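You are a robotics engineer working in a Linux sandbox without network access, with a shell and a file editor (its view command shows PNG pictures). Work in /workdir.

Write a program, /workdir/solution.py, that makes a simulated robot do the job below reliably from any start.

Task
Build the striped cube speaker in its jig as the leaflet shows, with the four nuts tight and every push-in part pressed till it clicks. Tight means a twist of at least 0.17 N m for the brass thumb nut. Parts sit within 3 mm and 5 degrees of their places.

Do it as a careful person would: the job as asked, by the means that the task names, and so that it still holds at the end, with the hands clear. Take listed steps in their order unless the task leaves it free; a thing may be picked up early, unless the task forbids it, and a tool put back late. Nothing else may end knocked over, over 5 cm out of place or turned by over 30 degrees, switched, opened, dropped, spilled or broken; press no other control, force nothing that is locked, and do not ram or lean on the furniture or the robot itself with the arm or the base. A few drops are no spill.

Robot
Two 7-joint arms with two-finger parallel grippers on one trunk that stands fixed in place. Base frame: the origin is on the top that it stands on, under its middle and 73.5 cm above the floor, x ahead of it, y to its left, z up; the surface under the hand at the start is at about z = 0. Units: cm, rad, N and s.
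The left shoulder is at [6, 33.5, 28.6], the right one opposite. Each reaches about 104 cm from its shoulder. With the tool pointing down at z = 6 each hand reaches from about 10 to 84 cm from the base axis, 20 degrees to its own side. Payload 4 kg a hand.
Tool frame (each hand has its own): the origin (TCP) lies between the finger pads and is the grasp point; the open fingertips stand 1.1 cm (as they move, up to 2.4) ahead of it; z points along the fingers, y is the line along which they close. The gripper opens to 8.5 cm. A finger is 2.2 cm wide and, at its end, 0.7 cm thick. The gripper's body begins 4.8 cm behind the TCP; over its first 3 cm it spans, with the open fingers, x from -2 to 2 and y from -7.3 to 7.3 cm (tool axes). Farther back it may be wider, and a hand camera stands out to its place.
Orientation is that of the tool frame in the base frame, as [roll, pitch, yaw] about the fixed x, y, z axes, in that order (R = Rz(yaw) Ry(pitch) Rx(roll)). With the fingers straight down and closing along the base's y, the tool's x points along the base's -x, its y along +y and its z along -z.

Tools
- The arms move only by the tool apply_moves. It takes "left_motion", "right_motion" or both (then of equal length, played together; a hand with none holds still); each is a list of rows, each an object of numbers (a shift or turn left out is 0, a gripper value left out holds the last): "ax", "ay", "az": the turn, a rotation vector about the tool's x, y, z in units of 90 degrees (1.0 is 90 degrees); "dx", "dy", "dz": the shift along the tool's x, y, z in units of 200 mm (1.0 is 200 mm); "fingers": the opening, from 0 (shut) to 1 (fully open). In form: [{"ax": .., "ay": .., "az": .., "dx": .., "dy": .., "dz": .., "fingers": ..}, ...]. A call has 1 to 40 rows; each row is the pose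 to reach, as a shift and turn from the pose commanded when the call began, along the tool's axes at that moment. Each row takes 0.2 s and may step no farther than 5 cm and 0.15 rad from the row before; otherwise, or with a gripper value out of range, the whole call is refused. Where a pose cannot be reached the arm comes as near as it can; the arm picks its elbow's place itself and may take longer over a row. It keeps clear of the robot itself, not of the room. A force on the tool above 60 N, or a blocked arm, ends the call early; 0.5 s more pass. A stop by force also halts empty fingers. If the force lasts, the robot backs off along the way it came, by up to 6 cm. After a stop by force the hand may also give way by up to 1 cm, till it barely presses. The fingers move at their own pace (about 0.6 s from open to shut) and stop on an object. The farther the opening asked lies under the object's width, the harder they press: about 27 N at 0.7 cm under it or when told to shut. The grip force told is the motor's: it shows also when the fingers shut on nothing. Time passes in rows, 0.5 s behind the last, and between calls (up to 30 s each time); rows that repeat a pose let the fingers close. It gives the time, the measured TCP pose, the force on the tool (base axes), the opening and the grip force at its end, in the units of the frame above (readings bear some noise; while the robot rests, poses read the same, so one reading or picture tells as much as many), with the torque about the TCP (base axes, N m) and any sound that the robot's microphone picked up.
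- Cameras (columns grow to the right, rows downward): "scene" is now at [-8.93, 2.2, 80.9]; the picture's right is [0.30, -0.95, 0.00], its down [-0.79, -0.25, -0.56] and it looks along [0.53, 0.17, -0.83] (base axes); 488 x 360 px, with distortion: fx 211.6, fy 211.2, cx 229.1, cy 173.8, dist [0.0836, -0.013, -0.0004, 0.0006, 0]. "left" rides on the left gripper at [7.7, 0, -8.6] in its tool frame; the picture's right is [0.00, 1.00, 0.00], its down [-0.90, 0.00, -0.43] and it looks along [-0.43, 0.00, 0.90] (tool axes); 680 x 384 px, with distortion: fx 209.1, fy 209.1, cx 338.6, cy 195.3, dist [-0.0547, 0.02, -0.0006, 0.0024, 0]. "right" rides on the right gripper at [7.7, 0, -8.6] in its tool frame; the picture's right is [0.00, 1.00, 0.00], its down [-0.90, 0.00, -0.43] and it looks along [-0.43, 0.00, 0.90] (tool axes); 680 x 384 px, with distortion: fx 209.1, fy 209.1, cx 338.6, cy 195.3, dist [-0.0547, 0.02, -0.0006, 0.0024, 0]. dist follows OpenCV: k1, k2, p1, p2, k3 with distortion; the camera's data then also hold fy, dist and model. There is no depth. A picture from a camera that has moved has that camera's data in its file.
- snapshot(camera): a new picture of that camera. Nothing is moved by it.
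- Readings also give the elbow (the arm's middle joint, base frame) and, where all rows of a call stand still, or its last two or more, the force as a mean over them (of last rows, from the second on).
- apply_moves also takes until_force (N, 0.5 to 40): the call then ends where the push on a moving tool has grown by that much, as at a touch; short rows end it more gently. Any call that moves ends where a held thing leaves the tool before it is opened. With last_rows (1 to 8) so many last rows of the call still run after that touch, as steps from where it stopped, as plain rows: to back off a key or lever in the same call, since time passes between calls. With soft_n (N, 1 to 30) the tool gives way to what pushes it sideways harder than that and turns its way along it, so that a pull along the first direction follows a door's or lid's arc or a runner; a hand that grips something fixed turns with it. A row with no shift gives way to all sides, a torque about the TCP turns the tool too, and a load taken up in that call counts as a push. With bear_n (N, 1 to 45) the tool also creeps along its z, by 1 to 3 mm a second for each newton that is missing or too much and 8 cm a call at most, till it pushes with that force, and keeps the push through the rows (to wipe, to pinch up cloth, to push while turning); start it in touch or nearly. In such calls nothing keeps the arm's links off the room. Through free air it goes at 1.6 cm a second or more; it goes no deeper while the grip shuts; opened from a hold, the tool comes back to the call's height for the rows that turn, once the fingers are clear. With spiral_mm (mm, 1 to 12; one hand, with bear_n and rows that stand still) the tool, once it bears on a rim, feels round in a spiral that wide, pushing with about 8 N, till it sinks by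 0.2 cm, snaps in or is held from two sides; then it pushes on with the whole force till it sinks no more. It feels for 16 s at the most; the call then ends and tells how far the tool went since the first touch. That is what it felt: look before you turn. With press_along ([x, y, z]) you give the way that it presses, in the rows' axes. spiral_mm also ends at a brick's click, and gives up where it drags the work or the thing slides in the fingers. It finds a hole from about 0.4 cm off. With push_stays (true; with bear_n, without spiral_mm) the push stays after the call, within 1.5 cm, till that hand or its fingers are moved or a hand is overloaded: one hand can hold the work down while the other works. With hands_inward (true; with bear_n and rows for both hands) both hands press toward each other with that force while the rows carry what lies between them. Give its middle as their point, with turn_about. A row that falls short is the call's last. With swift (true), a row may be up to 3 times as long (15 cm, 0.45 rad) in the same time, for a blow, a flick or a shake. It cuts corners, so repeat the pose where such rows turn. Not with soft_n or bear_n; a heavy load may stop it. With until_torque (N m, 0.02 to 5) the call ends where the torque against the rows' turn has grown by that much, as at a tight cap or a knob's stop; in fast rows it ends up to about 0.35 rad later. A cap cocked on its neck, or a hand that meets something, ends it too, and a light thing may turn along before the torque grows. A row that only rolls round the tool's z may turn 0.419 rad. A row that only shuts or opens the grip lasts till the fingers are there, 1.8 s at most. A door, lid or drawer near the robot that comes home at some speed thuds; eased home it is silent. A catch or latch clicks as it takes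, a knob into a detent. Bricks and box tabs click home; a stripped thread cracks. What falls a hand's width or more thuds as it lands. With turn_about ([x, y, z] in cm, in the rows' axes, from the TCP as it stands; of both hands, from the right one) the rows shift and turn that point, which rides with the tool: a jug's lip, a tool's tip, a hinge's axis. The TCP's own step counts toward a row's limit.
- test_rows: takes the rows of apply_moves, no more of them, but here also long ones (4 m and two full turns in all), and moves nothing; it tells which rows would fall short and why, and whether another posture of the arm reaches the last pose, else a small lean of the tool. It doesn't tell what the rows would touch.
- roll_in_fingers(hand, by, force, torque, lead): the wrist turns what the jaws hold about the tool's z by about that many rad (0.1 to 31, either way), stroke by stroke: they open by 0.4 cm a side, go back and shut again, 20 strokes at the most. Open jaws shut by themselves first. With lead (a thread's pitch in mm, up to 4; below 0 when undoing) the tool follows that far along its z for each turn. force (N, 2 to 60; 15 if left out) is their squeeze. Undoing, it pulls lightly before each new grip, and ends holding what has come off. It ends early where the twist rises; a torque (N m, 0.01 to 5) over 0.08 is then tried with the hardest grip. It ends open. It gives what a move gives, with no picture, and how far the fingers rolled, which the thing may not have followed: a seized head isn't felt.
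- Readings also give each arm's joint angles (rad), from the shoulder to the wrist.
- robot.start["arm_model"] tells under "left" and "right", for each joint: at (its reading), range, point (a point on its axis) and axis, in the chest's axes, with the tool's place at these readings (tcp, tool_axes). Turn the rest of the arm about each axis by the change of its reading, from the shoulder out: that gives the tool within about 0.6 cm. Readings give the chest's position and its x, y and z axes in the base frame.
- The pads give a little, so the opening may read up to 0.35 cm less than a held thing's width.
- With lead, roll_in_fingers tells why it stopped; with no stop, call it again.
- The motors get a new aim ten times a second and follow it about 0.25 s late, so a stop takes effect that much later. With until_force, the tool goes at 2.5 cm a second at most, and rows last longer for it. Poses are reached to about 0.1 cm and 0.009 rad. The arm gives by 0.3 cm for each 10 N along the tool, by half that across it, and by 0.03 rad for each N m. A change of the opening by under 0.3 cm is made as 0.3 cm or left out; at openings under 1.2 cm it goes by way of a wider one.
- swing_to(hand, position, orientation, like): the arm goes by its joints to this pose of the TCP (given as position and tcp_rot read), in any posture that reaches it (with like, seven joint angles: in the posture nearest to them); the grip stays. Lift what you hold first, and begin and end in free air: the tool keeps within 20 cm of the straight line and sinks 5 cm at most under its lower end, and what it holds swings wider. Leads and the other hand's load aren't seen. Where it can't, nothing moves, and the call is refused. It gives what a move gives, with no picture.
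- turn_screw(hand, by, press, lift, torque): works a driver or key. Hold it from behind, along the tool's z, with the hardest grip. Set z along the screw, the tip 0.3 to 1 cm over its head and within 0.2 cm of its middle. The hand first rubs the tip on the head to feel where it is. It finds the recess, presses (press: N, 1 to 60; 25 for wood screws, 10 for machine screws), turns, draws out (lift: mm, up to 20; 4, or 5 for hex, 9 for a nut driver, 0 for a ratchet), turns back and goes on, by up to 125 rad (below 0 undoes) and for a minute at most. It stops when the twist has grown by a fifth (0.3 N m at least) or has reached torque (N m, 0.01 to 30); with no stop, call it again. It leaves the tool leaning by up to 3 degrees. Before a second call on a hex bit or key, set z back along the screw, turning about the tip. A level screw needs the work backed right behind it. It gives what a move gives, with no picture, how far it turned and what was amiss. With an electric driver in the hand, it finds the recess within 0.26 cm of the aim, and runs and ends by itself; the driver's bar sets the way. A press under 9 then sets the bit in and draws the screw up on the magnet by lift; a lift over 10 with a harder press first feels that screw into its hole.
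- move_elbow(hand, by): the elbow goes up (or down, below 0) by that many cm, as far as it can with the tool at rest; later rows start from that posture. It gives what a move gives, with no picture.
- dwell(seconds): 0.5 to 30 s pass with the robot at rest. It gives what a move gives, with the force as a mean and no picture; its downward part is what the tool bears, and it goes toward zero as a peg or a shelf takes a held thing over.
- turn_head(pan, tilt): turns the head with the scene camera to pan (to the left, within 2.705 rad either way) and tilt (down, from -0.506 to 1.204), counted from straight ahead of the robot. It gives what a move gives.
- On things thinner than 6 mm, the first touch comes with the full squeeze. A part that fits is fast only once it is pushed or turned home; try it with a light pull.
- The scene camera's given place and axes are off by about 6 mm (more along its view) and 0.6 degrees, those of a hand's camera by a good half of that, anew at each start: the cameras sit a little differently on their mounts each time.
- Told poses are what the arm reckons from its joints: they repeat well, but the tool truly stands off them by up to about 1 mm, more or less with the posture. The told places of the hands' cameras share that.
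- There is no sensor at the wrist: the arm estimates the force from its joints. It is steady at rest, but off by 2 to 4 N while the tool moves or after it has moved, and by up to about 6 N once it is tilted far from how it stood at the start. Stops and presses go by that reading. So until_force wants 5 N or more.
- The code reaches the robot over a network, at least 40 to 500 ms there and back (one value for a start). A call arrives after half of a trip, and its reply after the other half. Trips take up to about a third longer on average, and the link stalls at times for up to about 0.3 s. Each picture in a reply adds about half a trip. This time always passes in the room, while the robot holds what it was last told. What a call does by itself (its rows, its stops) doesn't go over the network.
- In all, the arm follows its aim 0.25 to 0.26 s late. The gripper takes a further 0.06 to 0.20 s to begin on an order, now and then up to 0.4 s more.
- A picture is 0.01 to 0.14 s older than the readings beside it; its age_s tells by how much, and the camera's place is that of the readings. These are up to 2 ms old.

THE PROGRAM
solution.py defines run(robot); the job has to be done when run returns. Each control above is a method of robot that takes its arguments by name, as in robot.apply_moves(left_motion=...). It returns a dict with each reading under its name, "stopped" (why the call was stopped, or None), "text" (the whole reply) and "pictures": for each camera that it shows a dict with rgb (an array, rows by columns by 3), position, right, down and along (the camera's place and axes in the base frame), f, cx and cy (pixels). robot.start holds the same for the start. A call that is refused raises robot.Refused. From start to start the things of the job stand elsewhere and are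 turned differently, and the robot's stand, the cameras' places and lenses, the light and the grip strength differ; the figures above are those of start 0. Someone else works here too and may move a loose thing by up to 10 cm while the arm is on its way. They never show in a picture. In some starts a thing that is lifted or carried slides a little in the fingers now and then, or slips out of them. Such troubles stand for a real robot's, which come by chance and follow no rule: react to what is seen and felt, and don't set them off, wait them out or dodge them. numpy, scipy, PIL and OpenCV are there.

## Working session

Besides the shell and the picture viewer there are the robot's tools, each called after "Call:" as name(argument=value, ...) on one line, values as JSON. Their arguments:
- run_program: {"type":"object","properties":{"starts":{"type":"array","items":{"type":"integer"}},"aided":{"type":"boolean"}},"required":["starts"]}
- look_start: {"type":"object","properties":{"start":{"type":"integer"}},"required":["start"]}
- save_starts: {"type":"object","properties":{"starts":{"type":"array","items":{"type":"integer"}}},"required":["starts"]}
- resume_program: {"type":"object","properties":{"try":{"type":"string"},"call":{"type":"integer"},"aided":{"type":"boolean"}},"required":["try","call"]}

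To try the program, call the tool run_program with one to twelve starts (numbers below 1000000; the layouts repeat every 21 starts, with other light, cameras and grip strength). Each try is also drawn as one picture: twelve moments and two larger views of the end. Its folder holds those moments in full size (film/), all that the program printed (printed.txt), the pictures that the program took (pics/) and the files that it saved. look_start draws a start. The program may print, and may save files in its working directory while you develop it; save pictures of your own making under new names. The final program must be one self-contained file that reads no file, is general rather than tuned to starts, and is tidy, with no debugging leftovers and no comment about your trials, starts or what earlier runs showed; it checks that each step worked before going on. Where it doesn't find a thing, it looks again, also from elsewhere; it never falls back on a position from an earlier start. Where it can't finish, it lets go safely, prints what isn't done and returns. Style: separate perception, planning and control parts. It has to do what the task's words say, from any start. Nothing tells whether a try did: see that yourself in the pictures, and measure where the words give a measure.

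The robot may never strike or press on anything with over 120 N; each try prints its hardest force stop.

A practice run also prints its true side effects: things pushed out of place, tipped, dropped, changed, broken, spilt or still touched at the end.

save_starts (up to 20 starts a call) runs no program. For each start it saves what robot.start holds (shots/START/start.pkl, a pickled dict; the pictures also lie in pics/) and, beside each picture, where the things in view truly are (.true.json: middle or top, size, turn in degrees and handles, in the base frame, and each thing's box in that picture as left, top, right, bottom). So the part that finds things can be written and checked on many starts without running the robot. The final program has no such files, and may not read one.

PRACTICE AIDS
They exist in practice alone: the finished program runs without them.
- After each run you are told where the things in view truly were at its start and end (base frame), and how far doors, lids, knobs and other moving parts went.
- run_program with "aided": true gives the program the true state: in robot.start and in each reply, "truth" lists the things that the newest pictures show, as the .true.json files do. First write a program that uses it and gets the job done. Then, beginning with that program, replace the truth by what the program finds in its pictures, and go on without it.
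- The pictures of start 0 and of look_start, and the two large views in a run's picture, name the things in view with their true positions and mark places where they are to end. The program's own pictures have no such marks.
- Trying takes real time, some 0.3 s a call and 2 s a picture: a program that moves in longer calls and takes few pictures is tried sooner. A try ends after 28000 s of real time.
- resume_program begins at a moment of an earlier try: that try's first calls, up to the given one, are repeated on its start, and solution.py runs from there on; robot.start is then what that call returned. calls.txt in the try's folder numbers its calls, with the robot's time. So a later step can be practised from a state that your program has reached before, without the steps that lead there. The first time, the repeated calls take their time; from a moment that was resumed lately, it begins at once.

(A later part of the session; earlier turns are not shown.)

```bash
cd /workdir && cat src/36_search.py src/40_scene.py src/50_reach.py
```

```text
# ======================================================================================
# Perception: finding a part that has been dropped, however it lies.
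# ======================================================================================

BENCH = np.array([(TABLE_X[0], 2.0, 0.0), (TABLE_X[1], 40.0, 19.0)])


def colour_map(view, kind, known):
    """For each pixel: how much it speaks for a lost part of this kind, and up to what height it is taken."""
    colour = np.max([likeness(view.tone, tone) for tone in kind.tones], 0).astype(np.float32)
    cover, alike = np.full(colour.shape, -1, np.float32), np.zeros(colour.shape, np.uint8)
    for top, part in sorted(((part.hull[:, 2].max(), part) for part in known), key=lambda pair: pair[0]):
        mask = view.silhouette(part) > 0
        cover[mask], alike[mask] = top, not set(kind.tones).isdisjoint(part.kind.tones)
    colour[cv2.dilate(alike, np.ones((3, 3), np.uint8)) > 0] *= 0.6
    return colour, cover


class ColourVolume:
    """For each point in a box, the share of the views that show one of a kind's colours there."""

    def __init__(self, kind, views, known, box, cell):
        self.kind, self.low, self.cell = kind, box[0], cell
        axes = [np.arange(low, high, cell) for low, high in box.T]
        points = corners(*axes).reshape(len(axes[0]), -1, 3)
        hits = seen = 0
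        for view in views:
            pixels, (colour, cover) = view.project(points), colour_map(view, kind, known)
            clear = view.shows(pixels) & (points[..., 2] > view.sample(cover, pixels, cv2.INTER_NEAREST))
            hits, seen = hits + clear * view.sample(colour, pixels), seen + clear
        self.share = (hits / np.maximum(seen, 2)).reshape([len(axis) for axis in axes]) ** 2

    def filling(self, turns, places, body):
        """How well the body's points are filled with colour, for each turn and place of its middle."""
        cells = np.rint((body @ turns.transpose(0, 2, 1) + places[:, None] - self.low) / self.cell).astype(int)
        inside = ((cells >= 0) & (cells < self.share.shape)).all(-1)
        return (self.share.take(np.ravel_multi_index(cells.T, self.share.shape, mode="clip").T) * inside).mean(1)

    def best_poses(self, count=3000):
        """Throws the part into the coloured space many times, and jiggles each throw till it fits.  The best come first."""
        kind, rng = self.kind, np.random.default_rng(0)
        body, halo = rng.permutation(kind.bulk - kind.middle), rng.permutation(kind.halo - kind.middle)

        def merit(turns, places, size):
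            return self.filling(turns, places, body[:size]) - self.filling(turns, places, halo[:size])

        tips = rng.normal(size=(count, 3)) * (1, 1, 0) * rng.choice((0, 0.3, 2), (count, 1))
        turns = (Rotation.from_rotvec(rng.uniform(-PI, PI, (count, 1)) * UP) * Rotation.from_rotvec(tips)).as_matrix()
        odds = np.maximum(self.share - uniform_filter(self.share, int(6 / self.cell)), 1e-4).ravel() ** 3
        cells = np.transpose(np.unravel_index(rng.choice(len(odds), count, p=odds / odds.sum()), self.share.shape))
        places = self.low + self.cell * cells - (turns @ rng.choice(body, count)[..., None])[..., 0]
        for size, kept in ((60, count // 3), (150, count // 8), (300, count // 8)):
            scores = merit(turns, places, size)
            for _ in range(30):
                step = rng.choice((0.03, 0.1, 0.3), (len(turns), 1))
                new_turns = Rotation.from_rotvec(step * rng.normal(size=places.shape)).as_matrix() @ turns
                new_places = places + step * max(0.7 * kind.radius, 1) * rng.normal(size=places.shape)
                new_scores = merit(new_turns, new_places, size)
                better = new_scores > scores
                turns[better], places[better], scores[better] = new_turns[better], new_places[better], new_scores[better]
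            order = np.argsort(-scores)[:kept]
            turns, places, scores = turns[order], places[order], scores[order]
        return [Fallen(kind, pose_of(place, Rotation.from_matrix(turn).as_rotvec()) @ pose_of(-kind.middle), score)
                for turn, place, score in zip(turns, places, scores)]


def distinct(parts, count, gap):
    """The first parts that stand out from all before them by this much."""
    kept = []
    for part in parts:
        if len(kept) < count and all(norm(part.hull[:, None] - other.hull, 2).min(1).max() > gap for other in kept):
            kept.append(part)
    return kept


def look_alikes(part):
    """The part in all poses that have much the same outline."""
    kind = part.kind
    rolls = np.arange(0, 2 * PI, 2 * PI if kind.reversible else PI / 2 if kind is BATTERY else PI)
    spins = np.arange(4 if kind is FRONT else 1) * PI / 2
    return [part.turned((0, roll, 0)).turned((0, 0, spin)) for roll in rolls for spin in spins]


def at_rest(part, known):
    """The part laid on its nearest face, on the table or on a plate under it."""
    floors = [0.0]
    for plate in known:
        local = apply(inverse(plate.pose), part.centre)
        if (plate.kind in PLATES and local[2] > plate.kind.height and outline_distance(plate.kind, local) < 0
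                and norm(local[:2]) + part.kind.radius > plate.kind.hole):
            floors.append(plate.pose[2, 3] + plate.kind.height)
    return part.at(shifted(settled(part.kind, part.pose), max(floors) * UP))


def edge_evidence(part, views):
    """Each edge point of the part counts for it where the pictures have a clear edge there, and else against it."""
    total = 0.0
    for view in views:
        _, pixels, normals = visible_edges(view, part)
        if len(pixels):
            sides = view.sample(view.rgb, np.array([pixels + 0.6 * normals, pixels - 0.6 * normals]))
            slope = norm(sides[0] - sides[1], 1)
            on_edge = np.exp(-np.nan_to_num(edge_offsets(view, pixels, normals, 1.5), nan=9) ** 2)
            total += np.sum(on_edge * slope / (slope + 15) - 0.25)
    return total


def likely_places(kind, views, known, expected):
    """Where on the whole bench the views have the kind's colours in its shape; the likeliest first."""
    guesses = distinct(ColourVolume(kind, views, known, BENCH, 0.4).best_poses(), 5, kind.radius + 2)
    guesses = [guess for guess in guesses if guess.score > (0.15 if kind.hole else 0.45)]
    return sorted(guesses, key=lambda guess: 0.005 * gap_between(guess.pose, expected) - guess.score)


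def make_out(guess, views, known, expected):
    """The part near this guess, in the pose that agrees best with the views; None if there is none.
    The two ends of a part on its side look much alike, so there the expected pose has a say."""
    kind = guess.kind
    box = np.clip(guess.centre + np.array([[-1], [1]]) * (kind.radius + kind.height / 2 + 2.5), *BENCH)
    poses = ColourVolume(kind, views, known, box, 0.3 if kind.hole else 0.15).best_poses()
    options = [guess] + distinct(poses, 7, 0.3 + 0.12 * kind.radius)
    options += [Fallen(kind, pose_of(poses[0].centre - kind.middle))] * (not kind.period)
    options = [option for part in options for option in look_alikes(part)]
    leaning = [refit(option, views, TUMBLED) for option in options]
    resting = [refit(at_rest(option, known), views, LYING) for option in options + leaning]
    for option in leaning + resting:
        as_expected = option.pose[:2, 2] @ expected[:2, 2] > 0.6
        option.score = edge_evidence(option, views) * (0.8 if option in leaning else 1) * (1.3 if as_expected else 1)
    best = max(leaning + resting, key=lambda option: option.score)
    dbg('made out', kind.name, best.centre, 'tilt', round(np.degrees(tilt_of(best.pose))), 'fill', poses[0].score, 'ev', best.score, 'agree', agreement(best, views), truth_of(best))  #dbg
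    if poses[0].score < (0.12 if kind.hole else 0.3) or best.score < 15 or agreement(best, views) < 0.45:
        return None
    if kind.reversible and tilt_of(best.pose) > PI / 2:
        best = best.turned((0, PI, 0))
    return Part(kind, flat_pose(*best.pose[:3, 3], yaw_of(best.pose))) if tilt_of(best.pose) < (0.03 if kind.hole else 0.08) else best
# ======================================================================================
# Perception: what is known of the bench.
# ======================================================================================


class Scene:
    """built: the parts in the jig, from the base up.  loose: the others, the latest finds first."""

    def __init__(self):
        self.camera = Camera()
        self.built, self.loose = [], []

    @property
    def host(self):
        """The topmost plate in the jig, from which the next seat is measured."""
        return [part for part in self.built if part.kind in PLATES][-1]

    def seat(self, step):
        return self.host.pose @ pose_of(step.spot)

    @property
    def known(self):
        return self.built + self.loose

    def obstacles(self, without=None):
        return np.vstack([np.zeros((0, 3))] + [part.top for part in self.known if part is not without])

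    def unbuilt(self, kind):
        return KIT[kind] - sum(part.kind is kind for part in self.built)

    def lying(self, kind):
        return [part for part in self.loose if part.kind is kind]

    def missing(self, kind):
        return max(self.unbuilt(kind) - len(self.lying(kind)), 0)

    def forget(self, *parts):
        self.loose = [part for part in self.loose if part not in parts]

    def add_built(self, part):
        self.built.append(part)
        if not self.unbuilt(part.kind):
            self.forget(*self.lying(part.kind))

    def calibrate(self, views):
        """Finds the base and the plates, and fits the camera's mount to them.  False without a base."""
        self.camera.in_tool = mean_pose([inverse(view.reading) @ view.told for view in views])
        top_view, plates = TopView(views), []
        for kind in PLATES:
            plates += top_view.find(kind, KIT[kind], least=0.08)
            top_view.taken = plates
        if len(plates) < 3 or plates[0].kind is not BASE:
            return False
        fit_poses(plates, views, reaches=(8, 6, 4, 3), mount_slack=LOOSE_MOUNT)
        plates = [part for part in plates if refine_lying(part, views) > 0.4 or part.kind is BASE]
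        fit_poses(plates, views, reaches=(2, 1.5), mount_slack=LOOSE_MOUNT)
        self.built, self.loose = plates[:1], plates[1:]
        return agreement(self.host, views) > 0.4

    def discover(self, views, kinds=KIT, around=None, span=14):
        """Looks for the parts of these kinds that stand on the table and whose places aren't known."""
        region = (TABLE_X, TABLE_Y)
        if around is not None:
            region = [np.clip(np.clip(middle, *limits) + np.array([-span, span]), *limits)
                      for middle, limits in zip(around[:2, 3], np.array(region))]
        top_view = TopView(views, *region)
        for part in self.known:
            top_view.set_aside(part)
        for kind in filter(self.missing, kinds):
            for part in recognise(top_view, kind, self.missing(kind)):
                self.loose.insert(0, part)
                top_view.set_aside(part)

    def confirm(self, part, views):
        """Refits a loose part and checks on its neighbours; looks afresh for those that have left their places."""
        trial = part.at(part.pose)
        if not isinstance(part, Fallen):
            refine_lying(trial, views, quarters=False)
        gone = [other for other in self.loose if other is not part and gap_between(other.pose, part.pose) < 16
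                and colour_share(other, views, "table") > 0.45]
        if is_shown(trial, views):
            part.pose = trial.pose
        else:
            gone.append(part)
        if gone:
            dbg('gone', [(p.kind.name, p.pose[:2, 3].round(1).tolist()) for p in gone], agreement(trial, views), colour_share(trial, views, "table"))  #dbg
            self.forget(*gone)
            self.discover(views, [kind for kind in KIT if any(other.kind is kind for other in gone)], part.pose)
        return part in self.loose


def is_shown(part, views, least=0.45):
    """Whether the views show the part's edges at its pose, and not the bare table."""
    return agreement(part, views) > least and colour_share(part, views, "table") < 0.35


def as_gripped(part, grasp, view):
    """The part on which the fingers have just closed, where the view shows it; None if it isn't there."""
    between = view.tool @ inverse(grasp)
    if isinstance(part, Fallen):
        return part.at(between)
    gripped = refit(part.at(flat_pose(*between[:2, 3], part.pose[2, 3], yaw_of(between))), [view], LYING)
    dbg('take', part.kind.name, 'off', (inverse(view.tool) @ gripped.pose - inverse(grasp))[:3, 3], 'agree', agreement(gripped, [view]), colour_share(gripped, [view], "table"), 'w', view.opening, truth_of(gripped))  #dbg
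    return gripped if is_shown(gripped, [view], 0.35) else None


def track(part, view):
    """The held part where the view shows it: where it was expected, unless another pose fits clearly better."""
    stayed = refit(part, [view], FREE, (1.5,)) if part.kind.hole else part
    moved = refit(part, [view], FREE if part.kind.hole else SLIDING)
    gain = agreement(moved, [view]) - agreement(stayed, [view])
    return moved if gain > (0.12 if part.kind.hole else 0.2) else stayed


def misfit(part, seat):
    """How far the part is from its seat: sideways, upward and in tilt."""
    local = inverse(seat) @ part.pose
    spots = np.array([(x, y, 0) for x, y in ROD_SPOTS]) if part.kind.hole else part.kind.outline * bool(part.kind.period)
    return norm((apply(local, spots) - spots)[:, :2], 1).max(), local[2, 3], tilt_of(local)


def has_dropped_in(part, seat, entry):
    """Whether the part lies squarely over its seat, below the height at which it enters it."""
    misfits = [misfit(part, seat @ flat_pose(0, 0, 0, turn)) for turn in equal_turns(part.kind)]
    return any(sideways < 0.35 and upward < entry + 0.1 and tilt < 0.15 for sideways, upward, tilt in misfits)


def is_seated(part, seat):
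    sideways, upward, tilt = misfit(part, seat)
    return sideways < 0.35 and upward < (0.25 if part.kind.radius > 2.7 else 0.45) and tilt < 0.06
# ======================================================================================
# Planning: what the left arm reaches, and its ways through free space.
# ======================================================================================

SHOULDER = np.array([6.0, 33.5, 28.6])
UPPER_ARM, FOREARM, WRIST_TO_TCP = 42.08, 31.43, 31.0
NEAREST, EASY_REACH, FARTHEST = 25.5, 72.0, 73.2  # of the wrist from the shoulder
COLUMN_RADIUS = 6.0
LEAFLET_SIDE = -0.5  # the leaflets stand to the right of this y
OUTSTRETCHED = tool_pose((74, 20, 41), -PI, (0.95, -0.19))  # the hand nearly in line with the forearm


def wrist_of(tool):
    return tool[:3, 3] - WRIST_TO_TCP * tool[:3, 2] - SHOULDER


def posture(tool):
    """The joint angles that reach this pose with the elbow up."""
    wrist = wrist_of(tool)
    azimuth = np.arctan2(wrist[1], wrist[0])
    elbow = np.arccos(np.clip((wrist @ wrist - UPPER_ARM ** 2 - FOREARM ** 2) / (2 * UPPER_ARM * FOREARM), -1, 1))
    lift = np.arctan2(norm(wrist[:2]), wrist[2]) - np.arctan2(FOREARM * np.sin(elbow), UPPER_ARM + FOREARM * np.cos(elbow))
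    rest = (flat_pose(0, 0, 0, azimuth) @ pose_of(turn=(0, lift + elbow, 0))).T @ tool
    twist = wrap(np.arctan2(rest[1, 2], rest[0, 2]), PI)
    rest = flat_pose(0, 0, 0, -twist) @ rest
    return np.array([-azimuth, lift, 0, elbow, twist, np.arctan2(rest[0, 2], rest[2, 2]),
                     np.arctan2(-rest[1, 0], -rest[1, 1])])


def reachable(tool, farthest=EASY_REACH):
    joints = posture(tool)
    return (NEAREST <= norm(wrist_of(tool)) <= farthest and abs(joints[4]) < 1.2 and abs(joints[5]) < 1.95
            and abs(joints[6]) < 2.8 and polar(tool)[3] > -1.52 * PI)


def comfortable(tool):
    """Whether the pose is well away from the trunk, from the wrist's stop and from where the wrist may turn over."""
    joints = posture(tool)
    return (joints[0] < 1.2 and joints[3] < 2.4 and joints[5] > 0.25 and abs(joints[6]) < 2.4
            and abs(polar(tool)[3] + joints[0] + PI) < 2.5)


def within_reach(tool):
    """The pose, leaned about its TCP by the least that brings it into easy reach."""
    yaw, lean = yaw_and_lean(tool)
    outward = (tool[:2, 3] - SHOULDER[:2]) / norm(tool[:2, 3] - SHOULDER[:2])
    for extra in np.arange(0, 1, 0.02):
        leaned = tool_pose(tool[:3, 3], yaw, lean + extra * outward * np.sign(norm(wrist_of(tool)) - 50))
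        if NEAREST <= norm(wrist_of(leaned)) <= EASY_REACH and wrist_of(leaned)[:2] @ outward > 12:
            break
    return leaned


def polar(tool):
    """Coordinates in which a straight way keeps the wrist in reach and its last joint in range."""
    wrist = wrist_of(tool)
    azimuth = np.arctan2(wrist[1], wrist[0])
    yaw, lean = yaw_and_lean(tool)
    return np.array([norm(wrist[:2]), azimuth, tool[2, 3], azimuth - (azimuth - yaw) % (2 * PI), *lean])


def arc_between(start, goal):
    """The way from start to goal round the shoulder, as a function of its share from 0 to 1."""
    first, last = polar(start), polar(goal)

    def pose_at(share):
        radius, azimuth, z, yaw, *lean = first + share * (last - first)
        tool = tool_pose((0, 0, z), yaw, lean)
        tool[:2, 3] = SHOULDER[:2] + radius * np.array([np.cos(azimuth), np.sin(azimuth)]) + WRIST_TO_TCP * tool[:2, 2]
        return tool
    return pose_at


def line_between(start, goal):
    step = inverse(start) @ goal
    return lambda share: start @ pose_of(share * step[:3, 3], share * turn_of(step))


def column_planes(hull, up):
    """The faces of a hull and all that lies over it, scaled so that they tell level distances."""
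    planes = np.unique(ConvexHull(np.vstack([hull, hull + 40 * up])).equations.round(5), axis=0)
    return planes / np.maximum(norm(np.cross(planes[:, :3], up), 1), 0.05)[:, None]


@lru_cache(maxsize=512)
def hand_planes(opening, up):
    return [column_planes(hull, np.array(up)) for hull in hand_hulls(opening)]


def clearance(tool, opening, obstacles, load=None):
    """The level gap that the hand, and its load, keeps from the obstacles when it comes down to this pose."""
    local = apply(inverse(tool), obstacles)
    local = local[(abs(local[:, :2]) < 16).all(1)]
    local = np.vstack([local.T, np.ones(len(local))])
    bodies = hand_planes(round(opening, 2), tuple(tool[2, :3].round(2)))
    if load is not None:
        bodies = bodies + [column_planes(load, tool[2, :3])]
    return min((planes @ local).max(0).min(initial=9.0) for planes in bodies)


def fits_room(tool, opening):
    """Whether the hand keeps off the table, the leaflets and the arm's own column."""
    hulls = [apply(tool, hull) for hull in hand_hulls(opening)]
    points = np.vstack(hulls)
    low = points[points[:, 2] < 30]
    return (np.vstack(hulls[2:])[:, 2].min() > 0.4 and low[:, 1].min(initial=9) > LEAFLET_SIDE
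            and norm(low[:, :2] - SHOULDER[:2], 1).min(initial=9) > COLUMN_RADIUS)


def route(start, goal, opening, obstacles, load=None):
    """Ways up, across and down, no higher than it takes to pass over the obstacles.
    A load is carried low for as long as it can be."""
    def passes(tool):
        return (clearance(shifted(tool, -1.0 * UP), opening, obstacles, load) > 0.8
                and (load is None or apply(tool, load)[:, 2].min() > 0.5))

    def crossing(z):
        """The level way at this height, and the share of it that is clear."""
        ends = [end if end[2, 3] == z and norm(wrist_of(end)) < FARTHEST else
                within_reach(shifted(end, (z - end[2, 3]) * UP)) for end in (start, goal)]
        way, shares = arc_between(*ends), np.linspace(0, 1, 26)
        blocked = (index for index, share in enumerate(shares) if not passes(way(share)))
        return way, shares[max(next(blocked, len(shares)) - 1, 0)]

    for top in np.arange(max(start[2, 3], goal[2, 3]), 40, 1.5):
        high, clear = crossing(top)
        if clear == 1:
            break
    stations, best_saving = [high(0)], 1.5
    for z in np.arange(start[2, 3] + 1, top - 3, 1.5) if load is not None else ():
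        low, clear = crossing(z)
        share = clear - 1.5 / max(gap_between(start, goal), 1)
        if share * (top - z) > best_saving:
            stations, best_saving = [low(0), low(share), high(share)], share * (top - z)
    stations = [start, *stations, high(1), goal]
    return [arc_between(*pair) for pair in zip(stations, stations[1:])]
```

```bash
cd /workdir && cat src/52_grasp.py src/54_righting.py src/56_looking.py
```

```text
# ======================================================================================
# Planning: how to take hold of a part so that it can also be put where it belongs.
# ======================================================================================

PICK_SLACK, RELEASE_SLACK = 1.0, 0.5  # by how much the fingers stand wider than the part
LEANS = (0, 0.1, 0.2, 0.3, 0.45, 0.6, 0.75, 0.9, 1.0)
LEAST_GAP, GOOD_GAP = 0.1, 0.7
SHALLOW = 0.55  # the slim ends of the fingers are this long


@dataclass
class Transfer:
    """grasp: the tool's pose in the part's frame.  goal: the part's pose when it is let go."""
    grasp: np.ndarray
    goal: np.ndarray
    merit: float


def grasps(kind, lean, tip_height, lengthwise=False):
    """Tool poses in the part's frame, leaned about the line along which the fingers close."""
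    tip_z = max(tip_height, 0.25 + FINGER_HALF_WIDTH * np.sin(lean))
    ahead = (kind.height - tip_z + FINGER_HALF_WIDTH * np.sin(lean)) * np.tan(lean) / 2
    if kind.hole:
        turns, sides = np.arange(4) * PI / 2, np.array([1, -1]) * (kind.hole + HALF_PLATE) / 2
    elif kind.period:
        turns, sides = (0, PI) if lengthwise else (-PI / 2, PI / 2), [0]
    else:
        turns, sides = np.arange(24) * PI / 12, [0]
    tips = [flat_pose(0, 0, 0, turn) @ tool_pose((sign * ahead, side, tip_z), 0, (sign * lean, 0))
            for turn in turns for side in sides for sign in ((1, -1) if lean else (1,))]
    return [tip @ pose_of((0, 0, -tip_reach(grip_width(kind, tip)))) for tip in tips]


def grip_width(kind, grasp):
    """How wide the part is between the fingers."""
    sizes = [kind.width, kind.width if kind.hole else 2 * kind.half[1], kind.height]
    return sizes[abs(grasp[:3, 1]).argmax()]


def pose_merit(tool, opening, obstacles, farthest=EASY_REACH):
    """Higher for more room round the hand and an easier posture; None where it can't go."""
    if not (reachable(tool, farthest) and fits_room(tool, opening)):
        return None
    gap = clearance(tool, opening, obstacles)
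    return min(gap, GOOD_GAP) + 0.03 * min(gap, 3) - 0.03 * abs(polar(tool)[3] + 2.6) if gap > LEAST_GAP else None


def possible_picks(part, lean, obstacles):
    """Pairs of merit and grasp.  Shallow and lengthwise grips, for parts that are hemmed in, count for less."""
    kind = part.kind
    choices = [(0, grasps(kind, lean, kind.tip_height))]
    if not kind.hole and not lean:
        choices.append((1, grasps(kind, 0, kind.height - SHALLOW)))
    if kind.period == PI and lean < 0.35:
        choices.append((0.3, grasps(kind, lean, 0, lengthwise=True)))
    merits = [(pose_merit(part.pose @ grasp, grip_width(kind, grasp) + PICK_SLACK, obstacles), cost, grasp)
              for cost, choice in choices for grasp in choice]
    return [(merit - cost, grasp) for merit, cost, grasp in merits if merit is not None]


def plan_transfer(part, seat, obstacles):
    """The best way to bring the part from where it lies to its seat in one grip, or None."""
    kind, options = part.kind, []
    known = {}

    def place_merit(tool, width):
        key = (tool.round(3) + 0.0).tobytes()
        if key not in known:
            known[key] = pose_merit(tool, width + RELEASE_SLACK, obstacles, FARTHEST)
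        return known[key]

    for lean in LEANS[:3] if kind.hole else LEANS[:1]:
        for merit, grasp in possible_picks(part, lean, obstacles):
            for turn in equal_turns(kind):
                for drop in (0.0, 0.4, 0.8, 1.2) if kind.hole else (0.0,):
                    goal = seat @ flat_pose(0, 0, drop, turn)
                    placing = place_merit(goal @ grasp, grip_width(kind, grasp))
                    if placing is not None:
                        swing = abs(polar(goal @ grasp)[3] - polar(part.pose @ grasp)[3])
                        cost = 3 * lean + 0.2 * drop + 0.01 * swing + 0.3 * abs(turn) * bool(kind.period)
                        options.append(Transfer(grasp, goal, merit + placing - cost))
    return max(options, key=lambda option: option.merit, default=None)


def plan_press(part, obstacles):
    """The tool's pose with the fingertips on top of the part, or None if there is no room."""
    kind = part.kind
    tip_height = kind.height + tip_reach(kind.tender) - tip_reach(kind.width)
    tools = [part.pose @ grasp for grasp in grasps(kind, 0, tip_height)]
    merits = [(pose_merit(tool, kind.tender, obstacles, FARTHEST), tool) for tool in tools]
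    return max((pair for pair in merits if pair[0] is not None), key=lambda pair: pair[0], default=(0, None))[1]


def free_spots(part, obstacles, shelves=()):
    """Poses for this part on the open table, the nearest first; then those on top of the shelves."""
    spots = corners(np.arange(20, 90, 2.0), np.arange(8, 35.1 - max(part.kind.half), 1.5), [0])
    spots = spots[norm(spots[:, :2] - SHOULDER[:2], 1) > NEAREST + 3]
    yaws = [0.0, PI / 2, -PI / 2] if part.kind.hole else [0.0 if part.kind.period else yaw_of(part.pose)]
    margin = 1.0 if part.kind.hole else 2.8
    for yaw in yaws:
        for spot in spots[np.argsort(norm(spots - part.pose[:3, 3], 1))]:
            pose = flat_pose(*spot, yaw)
            if outline_distance(part.kind, apply(inverse(pose), obstacles)).min() > margin:
                yield pose
    for shelf in shelves:
        yield flat_pose(*shelf.pose[:2, 3], shelf.kind.height, 0.0)


def plan_staging(part, seat, obstacles, shelves):
    """A way to move the part, with a leaning hand if need be, to where it can be gripped for its seat;
    without a seat, just to an open place."""
    kind, options, roomy = part.kind, [], 0
    picks = [(merit - lean, grasp) for lean in LEANS for merit, grasp in possible_picks(part, lean, obstacles)]
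    picks = sorted(picks, key=lambda pair: -pair[0])[:6]
    for pose in free_spots(part, obstacles, shelves) if picks else ():
        placings = [(merit, pose_merit(pose @ grasp, grip_width(kind, grasp) + PICK_SLACK, obstacles), grasp)
                    for merit, grasp in picks]
        placings = [placing for placing in placings if placing[1] is not None]
        if not placings:
            continue
        merit, placing, grasp = max(placings, key=lambda placing: placing[0] + placing[1])
        onward = Transfer(grasp, pose, 0) if seat is None else plan_transfer(Part(kind, pose), seat, obstacles)
        if onward:
            cost = 0.01 * gap_between(pose, part.pose) + pose[2, 3]
            options.append(Transfer(grasp, pose, merit + placing + onward.merit - cost))
            roomy += placing > 0.5
        if roomy > (25 if kind.hole else 2):
            break
    return max(options, key=lambda option: option.merit, default=None)
# ======================================================================================
# Planning: how to stand a fallen part up again, by a quarter turn at a time.
# ======================================================================================

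STEEPEST = 1.05  # lean of the hand
NOTCH = PI / 16
ATTITUDES = np.array([tool_pose((0, 0, 0), 0, lean) for lean in
                      [(k * NOTCH, 0) for k in range(-4, 6)] + [(0, k * NOTCH) for k in (-4, -2, 2, 4)]])
SAFE_TILT = 0.42  # as a share of the slope at which a part tips over
HIGHEST_DROP = 0.5
ROOMY = 0.45


def holds(kind):
    """Frames at the points where the fingers can meet the part; they close along y."""
    low, high = kind.solids[0][:, 2].min(), kind.solids[0][:, 2].max()
    by_faces = pose_of(turn=(PI / 2, 0, 0))
    if kind.hole:
        wall = pose_of((0, (kind.hole + HALF_PLATE) / 2, kind.height / 2))
        return [flat_pose(0, 0, 0, turn) @ wall @ way for turn in np.arange(4) * PI / 2 for way in (np.eye(4), by_faces)]
    if kind.period:
        frames = [flat_pose(0, 1.0 * side, (low + high) / 2, PI / 2) for side in (0, -1, 1)]
        frames += [flat_pose(0.5 * side, 0, (low + high) / 2) for side in (0, -1, 1)]
    else:
        heights = np.linspace(low, high, 3) + min(0.3, (high - low) / 9) * np.array([1, 0, -1])
        frames = [flat_pose(0, 0, z, turn) for z in heights for turn in np.arange(8) * PI / 8]
    return frames + [pose_of(kind.middle) @ by_faces] * (not kind.tender)


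@lru_cache(maxsize=None)
def all_round_grasps(kind):
    """Tool poses in the part's frame from every side, and for each how much less sure it is than a full grip."""
    found, costs = [], []
    for hold in holds(kind):
        reach = tip_reach(grip_width(kind, hold))
        for angle, camera_side in corners(np.arange(32) * NOTCH, (0, PI), [0])[:, :2]:
            aim = hold @ pose_of(turn=(0, angle, 0)) @ flat_pose(0, 0, 0, camera_side)
            if apply(inverse(aim), kind.bulk)[:, 2].min() > -5:
                for aside, depth in corners((0, -0.6, 0.6), (0.8, 0.3), [0])[:, :2]:
                    found.append(aim @ pose_of((aside, 0, depth - reach)))
                    costs.append(0.3 * abs(aside) + 0.6 * (0.8 - depth) + 0.15 * norm(hold[:3, 3] - kind.middle) * (not kind.hole))
    return np.array(found), np.array(costs)


def way_of_lying(kind, ups):
    """For directions of up in the part's frame: how many quarter turns from upright it comes to rest,
    and how near it is to tipping another way, from 0 to 1."""
    sideways = abs(ups[..., :2]) if kind.period else norm(ups[..., :2], -1)[..., None] * (1, 0)
    slopes = np.concatenate([sideways, abs(ups[..., 2:])], -1) / (*kind.half, kind.height / 2)
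    turns = np.where(slopes.argmax(-1) < 2, 1, np.where((ups[..., 2] > 0) | kind.reversible, 0, 2))
    slopes.sort(-1)
    return turns, slopes[..., 1] / slopes[..., 2]


def hand_over(kind, grasps, ups):
    """How far the hand stands above the part's lowest point, for each grasp with its direction of up."""
    widths = np.array([grip_width(kind, grasp) for grasp in grasps])
    lowest = np.sum(grasps[:, :3, 3] * ups, -1) - (ups @ np.vstack(kind.solids).T).min(-1)
    for width in set(widths):
        hulls = finger_hulls(width) + hand_hulls(width + PICK_SLACK)[2:]
        margins = np.concatenate([np.full(len(hull), 0.35 * (index >= 8)) for index, hull in enumerate(hulls)])
        in_tool = np.einsum("gij,...gi->...gj", grasps[widths == width, :3, :3], ups[..., widths == width, :])
        lowest[..., widths == width] += (in_tool @ np.vstack(hulls).T - margins).min(-1)
    return lowest


def easy_merit(kind, pose, grasp, obstacles):
    """As pose_merit, but below 0 where the posture is awkward or there is no room."""
    tool = pose @ grasp
    merit = pose_merit(tool, grip_width(kind, grasp) + PICK_SLACK, obstacles)
    return -9 if merit is None else merit - (not comfortable(tool))


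def turnings(part, obstacles, most_turns=2, least_merits=(ROOMY, 0, -0.7)):
    """Pairs of a grasp that the hand can reach and an attitude in which to set the part down, with the
    quarter turns that are then still wanting and the height of the drop; the most promising first."""
    kind, up = part.kind, part.pose[2, :3]
    grasps, costs = all_round_grasps(kind)
    leans = np.arccos(np.clip(-grasps[:, :3, 2] @ up, -1, 1))
    grasps, costs = grasps[leans < STEEPEST], (costs + 0.3 * leans)[leans < STEEPEST]
    clear = hand_over(kind, grasps, np.tile(up, (len(grasps), 1))) > 0.15
    grasps, costs = grasps[clear], costs[clear]
    ups = np.einsum("gij,aj->agi", grasps[:, :3, :3], ATTITUDES[:, 2, :3])
    turns, tilts = way_of_lying(kind, ups)
    drops = np.maximum(0.1 - hand_over(kind, grasps, ups), 0)
    costs = costs + 10 * turns + 1.5 * tilts + 1.5 * drops + 0.3 * np.arccos(-ATTITUDES[:, 2, 2:3])
    costs[(tilts > SAFE_TILT) | (drops > HIGHEST_DROP) | (turns > most_turns)] = np.inf
    merits = {}
    for least in least_merits:
        for attitude, index in zip(*np.unravel_index(np.argsort(costs, None)[:np.isfinite(costs).sum()], costs.shape)):
            grasp = grasps[index]
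            if index not in merits:
                merits[index] = easy_merit(kind, part.pose, grasp, obstacles)
            if merits[index] > least:
                yield grasp, ATTITUDES[attitude], turns[attitude, index], drops[attitude, index]


def on_table(kind, pose, height=0.0):
    """The pose moved up or down till the part's lowest point is at this height."""
    return shifted(pose, (height - apply(pose, np.vstack(kind.solids))[:, 2].min()) * UP)


def settled(kind, pose):
    """The pose in which a part comes to rest when it is let go on the table."""
    up = pose[2, :3]
    if way_of_lying(kind, up)[0] != 1:
        side = up * UP
    else:
        side = up * (1, 1, 0) if not kind.period else up * np.eye(3)[(abs(up[:2]) / kind.half).argmax()]
    tip = pose_of(kind.middle, Rotation.align_vectors([up], [side])[0].as_rotvec()) @ pose_of(-kind.middle)
    return on_table(kind, pose @ tip)


def roomy_spots(kind, obstacles):
    """Open places on the table, spread apart; those with most room first."""
    spots = corners(np.arange(26, 92, 1.0), np.arange(8, 36.1 - kind.radius, 1.0), [0])[:, :2]
    room, kept = KDTree(obstacles[:, :2]).query(spots)[0] - max(*kind.half, kind.height / 2), []
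    for index in np.argsort(-room):
        if room[index] > 1.3 and all(norm(spots[index] - spot) > np.clip(room[index], 2.9, 6) for spot in kept):
            kept.append(spots[index])
    return kept


def put_downs(kind, grasp, attitude, drop, spots, obstacles):
    """The ways to set a part down at these spots with the hand in this attitude."""
    lying = attitude @ inverse(grasp)
    lying = on_table(kind, shifted(lying, -apply(lying, kind.middle)), drop)
    for spot in spots:
        for yaw in np.arange(0, 2 * PI, PI / 2 if kind.hole else PI / 6):
            goal = flat_pose(*spot, 0, yaw) @ lying
            merit = easy_merit(kind, goal, grasp, obstacles) if comfortable(goal @ grasp) else 0
            if merit > ROOMY:
                yield Transfer(grasp, goal, merit - 0.2 * abs(posture(goal @ grasp)[4]) - 0.003 * abs(spot[0] - 55))


def plan_righting(part, obstacles):
    """A way to set the part down on the open table, upright or else so that it can be turned further; or None."""
    kind, spots, hopeless = part.kind, roomy_spots(part.kind, obstacles), set()

    def ways(part, *limits):
        for grasp, attitude, turns, drop in turnings(part, obstacles, *limits):
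            key = attitude.tobytes(), grip_width(kind, grasp), tuple((attitude @ inverse(grasp))[2, :3].round(1) * UP)
            if key not in hopeless:
                options = list(islice(put_downs(kind, grasp, attitude, drop, spots, obstacles), 40))
                if options:
                    yield turns, sorted(options, key=lambda option: -option.merit)
                else:
                    hopeless.add(key)

    for turns, options in islice(ways(part), 10):
        for option in options:
            if not turns or any(ways(Fallen(kind, settled(kind, option.goal)), turns - 1, [ROOMY])):
                return option
    return None


def plan_clearing(scene, part, seat):
    """Which part to move first, and how, when this one can't be gripped for its seat as it lies:
    the part itself, or else a neighbour that is in the way."""
    gaps = {other: KDTree(other.top[:, :2]).query(part.top[:, :2])[0].min() for other in scene.loose if other is not part}
    for mover in [part] + sorted((other for other in gaps if gaps[other] < 4), key=gaps.get):
        obstacles, shelves = scene.obstacles(mover), [shelf for shelf in scene.lying(BOARD) if shelf is not mover]
        staging = None if isinstance(mover, Fallen) else plan_staging(mover, seat if mover is part else None, obstacles, shelves)
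        staging = staging or plan_righting(mover, obstacles)
        if staging:
            return mover, staging
    return part, None
# ======================================================================================
# Planning: where to look from.
# ======================================================================================

def viewpoint(x, y, z, yaw, lean=(0, 0)):
    return within_reach(tool_pose((x, y, z), yaw, lean))


SURVEY = [(30, 24, 22, -PI / 2), (50, 24, 22, -PI / 2), (68, 22, 22, -PI / 2), (80, 20, 22, -PI, (0.5, 0)),
          (62, 18, 20, -PI), (52, 16, 19, -0.8), (45, 26, 19, -1.5 * PI), (42, 16, 19, -PI), (30, 12, 22, -PI / 2),
          (26, 20, 22, -PI), (24, 33, 18, -1.45 * PI)]
SURVEY_SHIFTS = [(0, 0, 0), (4, 3, -2), (-3, 1, -3)]


def survey_viewpoints(number):
    """Tool poses from which the camera takes in the whole bench; other ones for each survey in turn."""
    shift = SURVEY_SHIFTS[number % len(SURVEY_SHIFTS)]
    return [viewpoint(*np.add(place[:3], shift), *place[3:]) for place in SURVEY]


def viewpoints_round(pose, aside=0.0):
    """Tool poses from which the camera looks down on this place and its surroundings."""
    x, y, z = pose[:3, 3]
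    y, height = np.clip(y, 9, 37) + aside, max(18.5, z + 9)
    return [viewpoint(max(x - 3 - aside, 20), y, height, -PI), viewpoint(max(x - aside, 22), y + 1, height, -PI / 2)]


def viewpoints_close(part, obstacles):
    """Tool poses from which the camera looks at the part from all sides, as near as there is room."""
    obstacles = np.vstack([obstacles, part.top])
    for yaw in (-0.8, -2.1, -3.4, -4.7):
        tool = viewpoint(*(part.centre + (-6.5 * np.cos(yaw), -6.5 * np.sin(yaw), 8 + part.kind.radius)), yaw)
        for _ in range(30):
            if not fits_room(tool, FULL_OPENING):
                tool = viewpoint(*(tool[:3, 3] + (tool[1, 3] > 15, tool[1, 3] <= 15, 0)), yaw)
            elif clearance(shifted(tool, -1.5 * UP), FULL_OPENING, obstacles) < 1:
                tool = viewpoint(*(tool[:3, 3] + UP), yaw)
            else:
                yield tool
                break
```

```bash
cd /workdir && cat src/60_arm.py src/70_hand.py
```

```text
# ======================================================================================
# Control: the arm's moves.
# ======================================================================================

ROW_SHIFT, ROW_TURN, ROW_ROLL, ROWS_PER_CALL = 3.0, 0.09, 0.15, 21
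SLOW = 0.9  # cm a row, close to things
TOUCH = 6.0  # N


class Setback(Exception):
    """A step didn't go as planned, and is to be taken up afresh."""


def sample_way(way, row_shift=ROW_SHIFT):
    """Poses along a way, one for each row, that start and end gently."""
    marks = [way(share) for share in np.linspace(0, 1, 13)]
    steps = [inverse(before) @ after for before, after in zip(marks, marks[1:])]
    rows = 12 * max(max(norm(step[:3, 3]) / row_shift, norm(turn_of(step)) / ROW_TURN) for step in steps)
    if rows < 0.003:
        return []
    shares = np.linspace(0, 1, int(np.ceil(rows)) + 1)[1:]
    return [way(share * share * (3 - 2 * share)) for share in shares]


def row_for(step, opening):
    """The row of apply_moves for a move given in the tool's frame."""
    values = np.round([*step[:3, 3] / 20, *turn_of(step) / (PI / 2)], 6)
    row = dict(zip(("dx", "dy", "dz", "ax", "ay", "az"), values.tolist()))
    if opening is not None:
        row["fingers"] = float(np.clip(opening / FULL_OPENING, 0, 1))
    return row


class Arm:
    """One arm, its latest readings and all sounds heard in its calls."""

    def __init__(self, robot, side):
        self.robot, self.side, self.reply = robot, side, robot.start
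        self.sounds = []

    def reading(self, name):
        return self.reply[f"{self.side}_{name}"]

    @property
    def pose(self):
        return pose_of(self.reading("position"), Rotation.from_euler("xyz", self.reading("tcp_rot")).as_rotvec())

    @property
    def opening(self):
        return self.reading("opening")

    @property
    def squeezing(self):
        return self.reading("grasp_force") > 1.5

    def grips(self, width):
        return self.squeezing and -0.8 < self.opening - width < 0.45

    def heard(self, words, since):
        return any(word in sound for sound in self.sounds[since:] for word in words)

    def call(self, control, **arguments):
        """Calls one of the robot's controls, and tells why it was stopped, if it was."""
        try:
            self.reply = getattr(self.robot, control)(**arguments)
        except self.robot.Refused as refusal:
            raise Setback(f"the robot refused a move: {refusal}") from refusal
        self.sounds.append(str(self.reply.get("heard") or ""))
        return self.reply["stopped"]

    def play(self, poses, opening=None, **options):
        """Moves through the poses; tells why it stopped short, if it did."""
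        start = self.pose
        for first in range(0, len(poses), ROWS_PER_CALL):
            batch = poses[first:first + ROWS_PER_CALL]
            if len(batch) > 8 and not options:
                self.raise_elbow()
            rows = [row_for(inverse(start) @ pose, opening) for pose in batch]
            stopped = self.call("apply_moves", **{f"{self.side}_motion": rows}, **options)
            if stopped:
                return stopped
            start = batch[-1]
        return None

    def follow(self, ways, opening=None, row_shift=ROW_SHIFT):
        """A move through free space, made good if it ends short of its goal."""
        goal = ways[-1](1.0)
        for _ in range(3):
            poses = [pose for way in ways for pose in sample_way(way, row_shift)]
            stopped = self.play(poses + [goal], opening)
            miss = norm((goal - self.pose)[:3, 3])
            if stopped or miss > 3:
                break
            if miss < 0.5:
                return
            ways = [line_between(self.pose, goal)]
        raise Setback(f"a move ended {miss:.1f} cm short; {stopped or 'out of reach'}")

    def move_straight(self, goal, opening=None, row_shift=ROW_SHIFT):
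        self.follow([line_between(self.pose, goal)], opening, row_shift)

    def rise(self, height, row_shift=SLOW):
        self.move_straight(shifted(self.pose, height * UP), None, row_shift)

    def draw_back(self, length):
        """Draws the empty fingers back along their own axis, as far as the arm reaches."""
        goal = self.pose @ pose_of((0, 0, -length))
        for _ in range(3):
            self.play(sample_way(line_between(self.pose, goal), SLOW) + [goal])
            if norm((goal - self.pose)[:3, 3]) < 0.5:
                break

    def feel(self, goal, row_shift=0.45):
        """Moves straight and slowly towards the goal; True if it touched something on the way."""
        way = line_between(self.pose, goal)
        count = int(np.ceil(norm((goal - self.pose)[:3, 3]) / row_shift + 1e-6))
        return bool(self.play([way(share) for share in np.linspace(0, 1, count + 1)[1:]], until_force=TOUCH))

    def set_fingers(self, opening):
        self.play([self.pose], opening)

    def bear_down(self, force, poses=None, **options):
        """Pushes straight down with this force, standing still or through the poses."""
        down = -self.pose[2, :3]
        return self.play(poses or [self.pose] * 6, bear_n=force, press_along=down.tolist(), **options)

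    def roll(self, angle, opening, **options):
        """Sets the fingers, then turns about the tool's axis; tells why it stopped short, if it did."""
        turns = np.linspace(0, angle, int(np.ceil(abs(angle) / ROW_ROLL)) + 1)
        rows = [row_for(flat_pose(0, 0, 0, turn), opening) for turn in (*turns, angle)]
        return self.call("apply_moves", **{f"{self.side}_motion": rows}, **options)

    def swing(self, goal, like):
        orientation = Rotation.from_matrix(goal[:3, :3]).as_euler("xyz")
        self.call("swing_to", hand=self.side, position=goal[:3, 3].tolist(), orientation=orientation.tolist(),
                  like=[float(angle) for angle in like])

    def raise_elbow(self):
        """The elbow drifts sideways in long moves; this brings it back up, with the tool at rest."""
        if abs(self.reading("joint angles")[2]) > 0.6:
            self.call("move_elbow", hand=self.side, by=30)

    @property
    def wound_up(self):
        """Whether the wrist has turned over or has run to its stop."""
        joints = self.reading("joint angles")
        return abs(joints[4]) > 1.8 or abs(joints[6]) > 3.0
# ======================================================================================
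# Control: looking, taking, putting, pressing and turning, each checked by sight and touch.
# ======================================================================================

LOOK_BACK = 6.5  # how far the hand stands back from a grasp to look at the part
FELT_SQUEEZE = 0.54  # holds the soft damper without crushing it
NUT_OPENING = NUT.width + 0.8
CLICKS, POPS = ("snap", "click"), ("pop",)
STROKE_YAW, STROKE, TEST_STROKE = -1.3, 2.7, 1.2
TIGHT = 0.2  # N m


class Handler:
    """The left arm at work on the scene.  held: the part in the fingers; grasp: the tool's pose in its frame."""

    def __init__(self, robot, scene):
        self.robot, self.scene = robot, scene
        self.arm = Arm(robot, "left")
        self.held = self.grasp = None
        self.surveys = 0

    def look(self):
        picture = self.robot.snapshot(camera="left")["pictures"]["left"]
        return View(self.scene.camera, picture, self.arm.pose, self.arm.opening)

    def unwind(self):
        """Turns the wrist back, with the arm stretched out high over the bench."""
        for way in route(self.arm.pose, OUTSTRETCHED, self.arm.opening, self.scene.obstacles()):
            self.arm.play(sample_way(way))
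        self.arm.swing(OUTSTRETCHED, posture(OUTSTRETCHED))
        dbg('UNWOUND', self.arm.reading('joint angles'))  #dbg

    def travel(self, goal, opening=None):
        load = None
        if self.arm.wound_up and not self.held:
            self.unwind()
        if self.held:
            outline = self.held.kind.outline[::3]
            load = apply(inverse(self.grasp), np.vstack([outline, outline + self.held.kind.height * UP]))
        widest = max(self.arm.opening, opening or 0)
        self.arm.follow(route(self.arm.pose, goal, widest, self.scene.obstacles(), load), opening)
        self.check_hold()

    def look_from(self, viewpoints, open_wide=False):
        views = []
        for tool in viewpoints:
            self.travel(tool)
            if open_wide and self.arm.opening < FULL_OPENING - 0.5:
                self.arm.set_fingers(FULL_OPENING)
            views.append(self.look())
        return views

    def survey(self):
        self.surveys += 1
        return self.look_from(survey_viewpoints(self.surveys - 1), open_wide=True)

    def search(self, kind, expected):
        """Looks for a lost part round its expected place, then all over the bench; at each likely place from close by."""
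        scene, views, tried = self.scene, [], []
        for whole_bench in (False, True):
            views += self.survey() if whole_bench else self.look_from(viewpoints_round(expected), open_wide=True)
            scene.discover(views, [other for other in KIT if other is not kind])
            for guess in likely_places(kind, views, scene.known, expected)[:4 if whole_bench else 2]:
                if all(norm(guess.centre - place) > 2 for place in tried):
                    tried.append(guess.centre)
                    close = self.look_from(viewpoints_close(guess, scene.obstacles()))
                    part = make_out(guess, close, scene.known, expected)
                    if part:
                        return scene.loose.insert(0, part)
        scene.discover(views)

    @property
    def held_width(self):
        return grip_width(self.held.kind, self.grasp)

    def check_hold(self):
        if self.held and not self.arm.grips(self.held_width):
            raise Setback("it slipped out of the fingers")

    def take(self, part, grasp):
        """Looks at the part from close by, grips it, measures how it sits in the fingers, and lifts it."""
        kind, scene, width = part.kind, self.scene, grip_width(part.kind, grasp)
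        self.travel(within_reach(part.pose @ grasp @ pose_of((0, 0, -LOOK_BACK))), width + PICK_SLACK)
        if not scene.confirm(part, [self.look()]):
            raise Setback("it isn't where it was")
        tool = part.pose @ grasp
        if clearance(tool, width + PICK_SLACK, scene.obstacles(part)) < 0:
            raise Setback("something lies in the way of the fingers")
        self.arm.move_straight(tool @ pose_of((0, 0, -min(kind.height + 0.8, 4.5))))
        scene.forget(part)
        if self.arm.feel(tool) and norm((self.arm.pose - tool)[:3, 3]) > 0.4:
            raise Setback("the fingers met something on their way down")
        self.arm.set_fingers(width - FELT_SQUEEZE if kind is FELT else 0)
        view = self.look()
        gripped = as_gripped(part, grasp, view)
        if not (gripped and self.arm.grips(width)):
            self.arm.set_fingers(max(self.arm.opening, width) + PICK_SLACK)
            raise Setback("the fingers didn't close on it")
        self.held, self.grasp = gripped, inverse(gripped.pose) @ view.tool
        self.arm.rise(1.5)
        self.check_hold()

    def measure_hold(self):
        """Where the held part is now, by a new picture."""
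        view = self.look()
        expected = Part(self.held.kind, view.tool @ inverse(self.grasp))
        seen = track(expected, view)
        d = inverse(expected.pose) @ seen.pose  #dbg
        dbg('hold', 'moved', d[:3, 3], turn_of(d) * 100, 'agree', agreement(expected, [view]), agreement(seen, [view]), truth_of(seen))  #dbg
        if agreement(seen, [view]) < (0.4 if seen.kind.hole else 0.2):
            raise Setback("it doesn't sit in the fingers as it should")
        self.held, self.grasp = seen, inverse(seen.pose) @ view.tool
        return view

    def line_up(self, goal):
        """Brings the held part to this pose, by looking and correcting."""
        for _ in range(3):
            view = self.measure_hold()
            sideways, upward, tilt = misfit(self.held, goal)
            dbg('  misfit', sideways, upward, tilt)  #dbg
            if sideways < 0.07 and upward > -0.2 and tilt < 0.02:
                return
            self.arm.move_straight(goal @ self.grasp @ inverse(view.tool) @ self.arm.pose, row_shift=SLOW)
            self.check_hold()

    @property
    def held_pose(self):
        return self.arm.pose @ inverse(self.grasp)

    def height_over(self, pose):
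        return self.held_pose[2, 3] - pose[2, 3]

    def lower_to(self, pose, beyond=0.0):
        """Feels straight down till the held part is level with this pose; tells how high it stayed."""
        self.arm.feel(shifted(self.arm.pose, -(self.height_over(pose) + beyond) * UP))
        self.check_hold()
        return self.height_over(pose)

    def release(self, slack=RELEASE_SLACK):
        """Opens the fingers; gives the part as it was left."""
        part, width, self.held = self.held.at(self.held_pose), self.held_width, None
        self.arm.set_fingers(max(self.arm.opening, width) + slack)
        return part

    def let_go(self, slack=RELEASE_SLACK):
        part = self.release(slack)
        self.arm.draw_back(min(part.kind.height + 0.6, 3))
        return part

    def put_down(self, pose):
        """Sets the held part down outside the jig.  One that had fallen or is set down aslant has to be found anew."""
        self.travel(shifted(pose, 1.2 * UP) @ self.grasp)
        self.lower_to(pose, beyond=0.15)
        part = self.let_go(PICK_SLACK)
        if not isinstance(part, Fallen) and tilt_of(pose) < 0.01:
            self.scene.loose.insert(0, part.at(flat_pose(*part.pose[:2, 3], pose[2, 3], yaw_of(part.pose))))

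    def press_on(self, part, forces=(15, 25, 35, 45)):
        """Presses on top of a part, harder and harder; True once it clicks."""
        tool = plan_press(part, self.scene.obstacles(part))
        if tool is None:
            return False
        self.travel(shifted(tool, 1.3 * UP), part.kind.tender)
        since = len(self.arm.sounds)
        self.arm.feel(shifted(tool, -0.3 * UP))
        for force in forces:
            if not self.arm.heard(CLICKS, since):
                self.arm.bear_down(force)
                dbg('  press', force, self.arm.pose[2, 3] - tool[2, 3], self.arm.sounds[since:])  #dbg
        self.arm.draw_back(tool[2, 3] + 1.4 - self.arm.pose[2, 3])
        return self.arm.heard(CLICKS, since)

    def centre_on(self, nut):
        if gap_between(self.arm.pose, nut.pose) > 0.15:
            self.arm.move_straight(shifted(self.arm.pose, (*(nut.pose - self.arm.pose)[:2, 3], 0)), row_shift=SLOW)

    def stroke(self, nut, angle, **options):
        """Winds the open fingers back, shuts them on the nut and turns it; True if that was stopped."""
        if self.arm.squeezing and gap_between(self.arm.pose, nut.pose) > 0.15:
            self.arm.set_fingers(NUT_OPENING)
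        self.centre_on(nut)
        turned = (STROKE_YAW - yaw_and_lean(self.arm.pose)[0] + 1) % (2 * PI) - 1
        self.arm.roll(-turned, NUT_OPENING)
        self.centre_on(nut)
        stopped = self.arm.roll(angle, 0, **options)
        dbg('  stroke', angle, bool(stopped), truth_of(Part(NUT, shifted(self.arm.pose, -2.76 * UP))))  #dbg
        return bool(stopped)

    def tighten(self, nut, free_strokes):
        """Turns a started nut down till twice in a row it resists with the full twist; True if it did."""
        place = nut.pose[:3, 3] + (0.3 + tip_reach(NUT.width)) * UP
        if gap_between(self.arm.pose, nut.pose) > 0.5 or self.arm.pose[2, 3] > place[2] + 2:
            self.travel(tool_pose(place + 1.5 * UP, STROKE_YAW), NUT_OPENING)
        self.arm.feel(tool_pose(place, yaw_and_lean(self.arm.pose)[0]))
        resisted = 0
        for count in range(free_strokes + 12):
            if count >= free_strokes:
                resisted = resisted + 1 if self.stroke(nut, TEST_STROKE, until_torque=TIGHT) else 0
            if resisted < 2:
                self.stroke(nut, STROKE)
            if resisted == 2 or not self.arm.grips(NUT.width):
                break
        tight = resisted == 2 and self.arm.grips(NUT.width)
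        self.arm.set_fingers(NUT_OPENING)
        self.arm.draw_back(1.6)
        return tight
```

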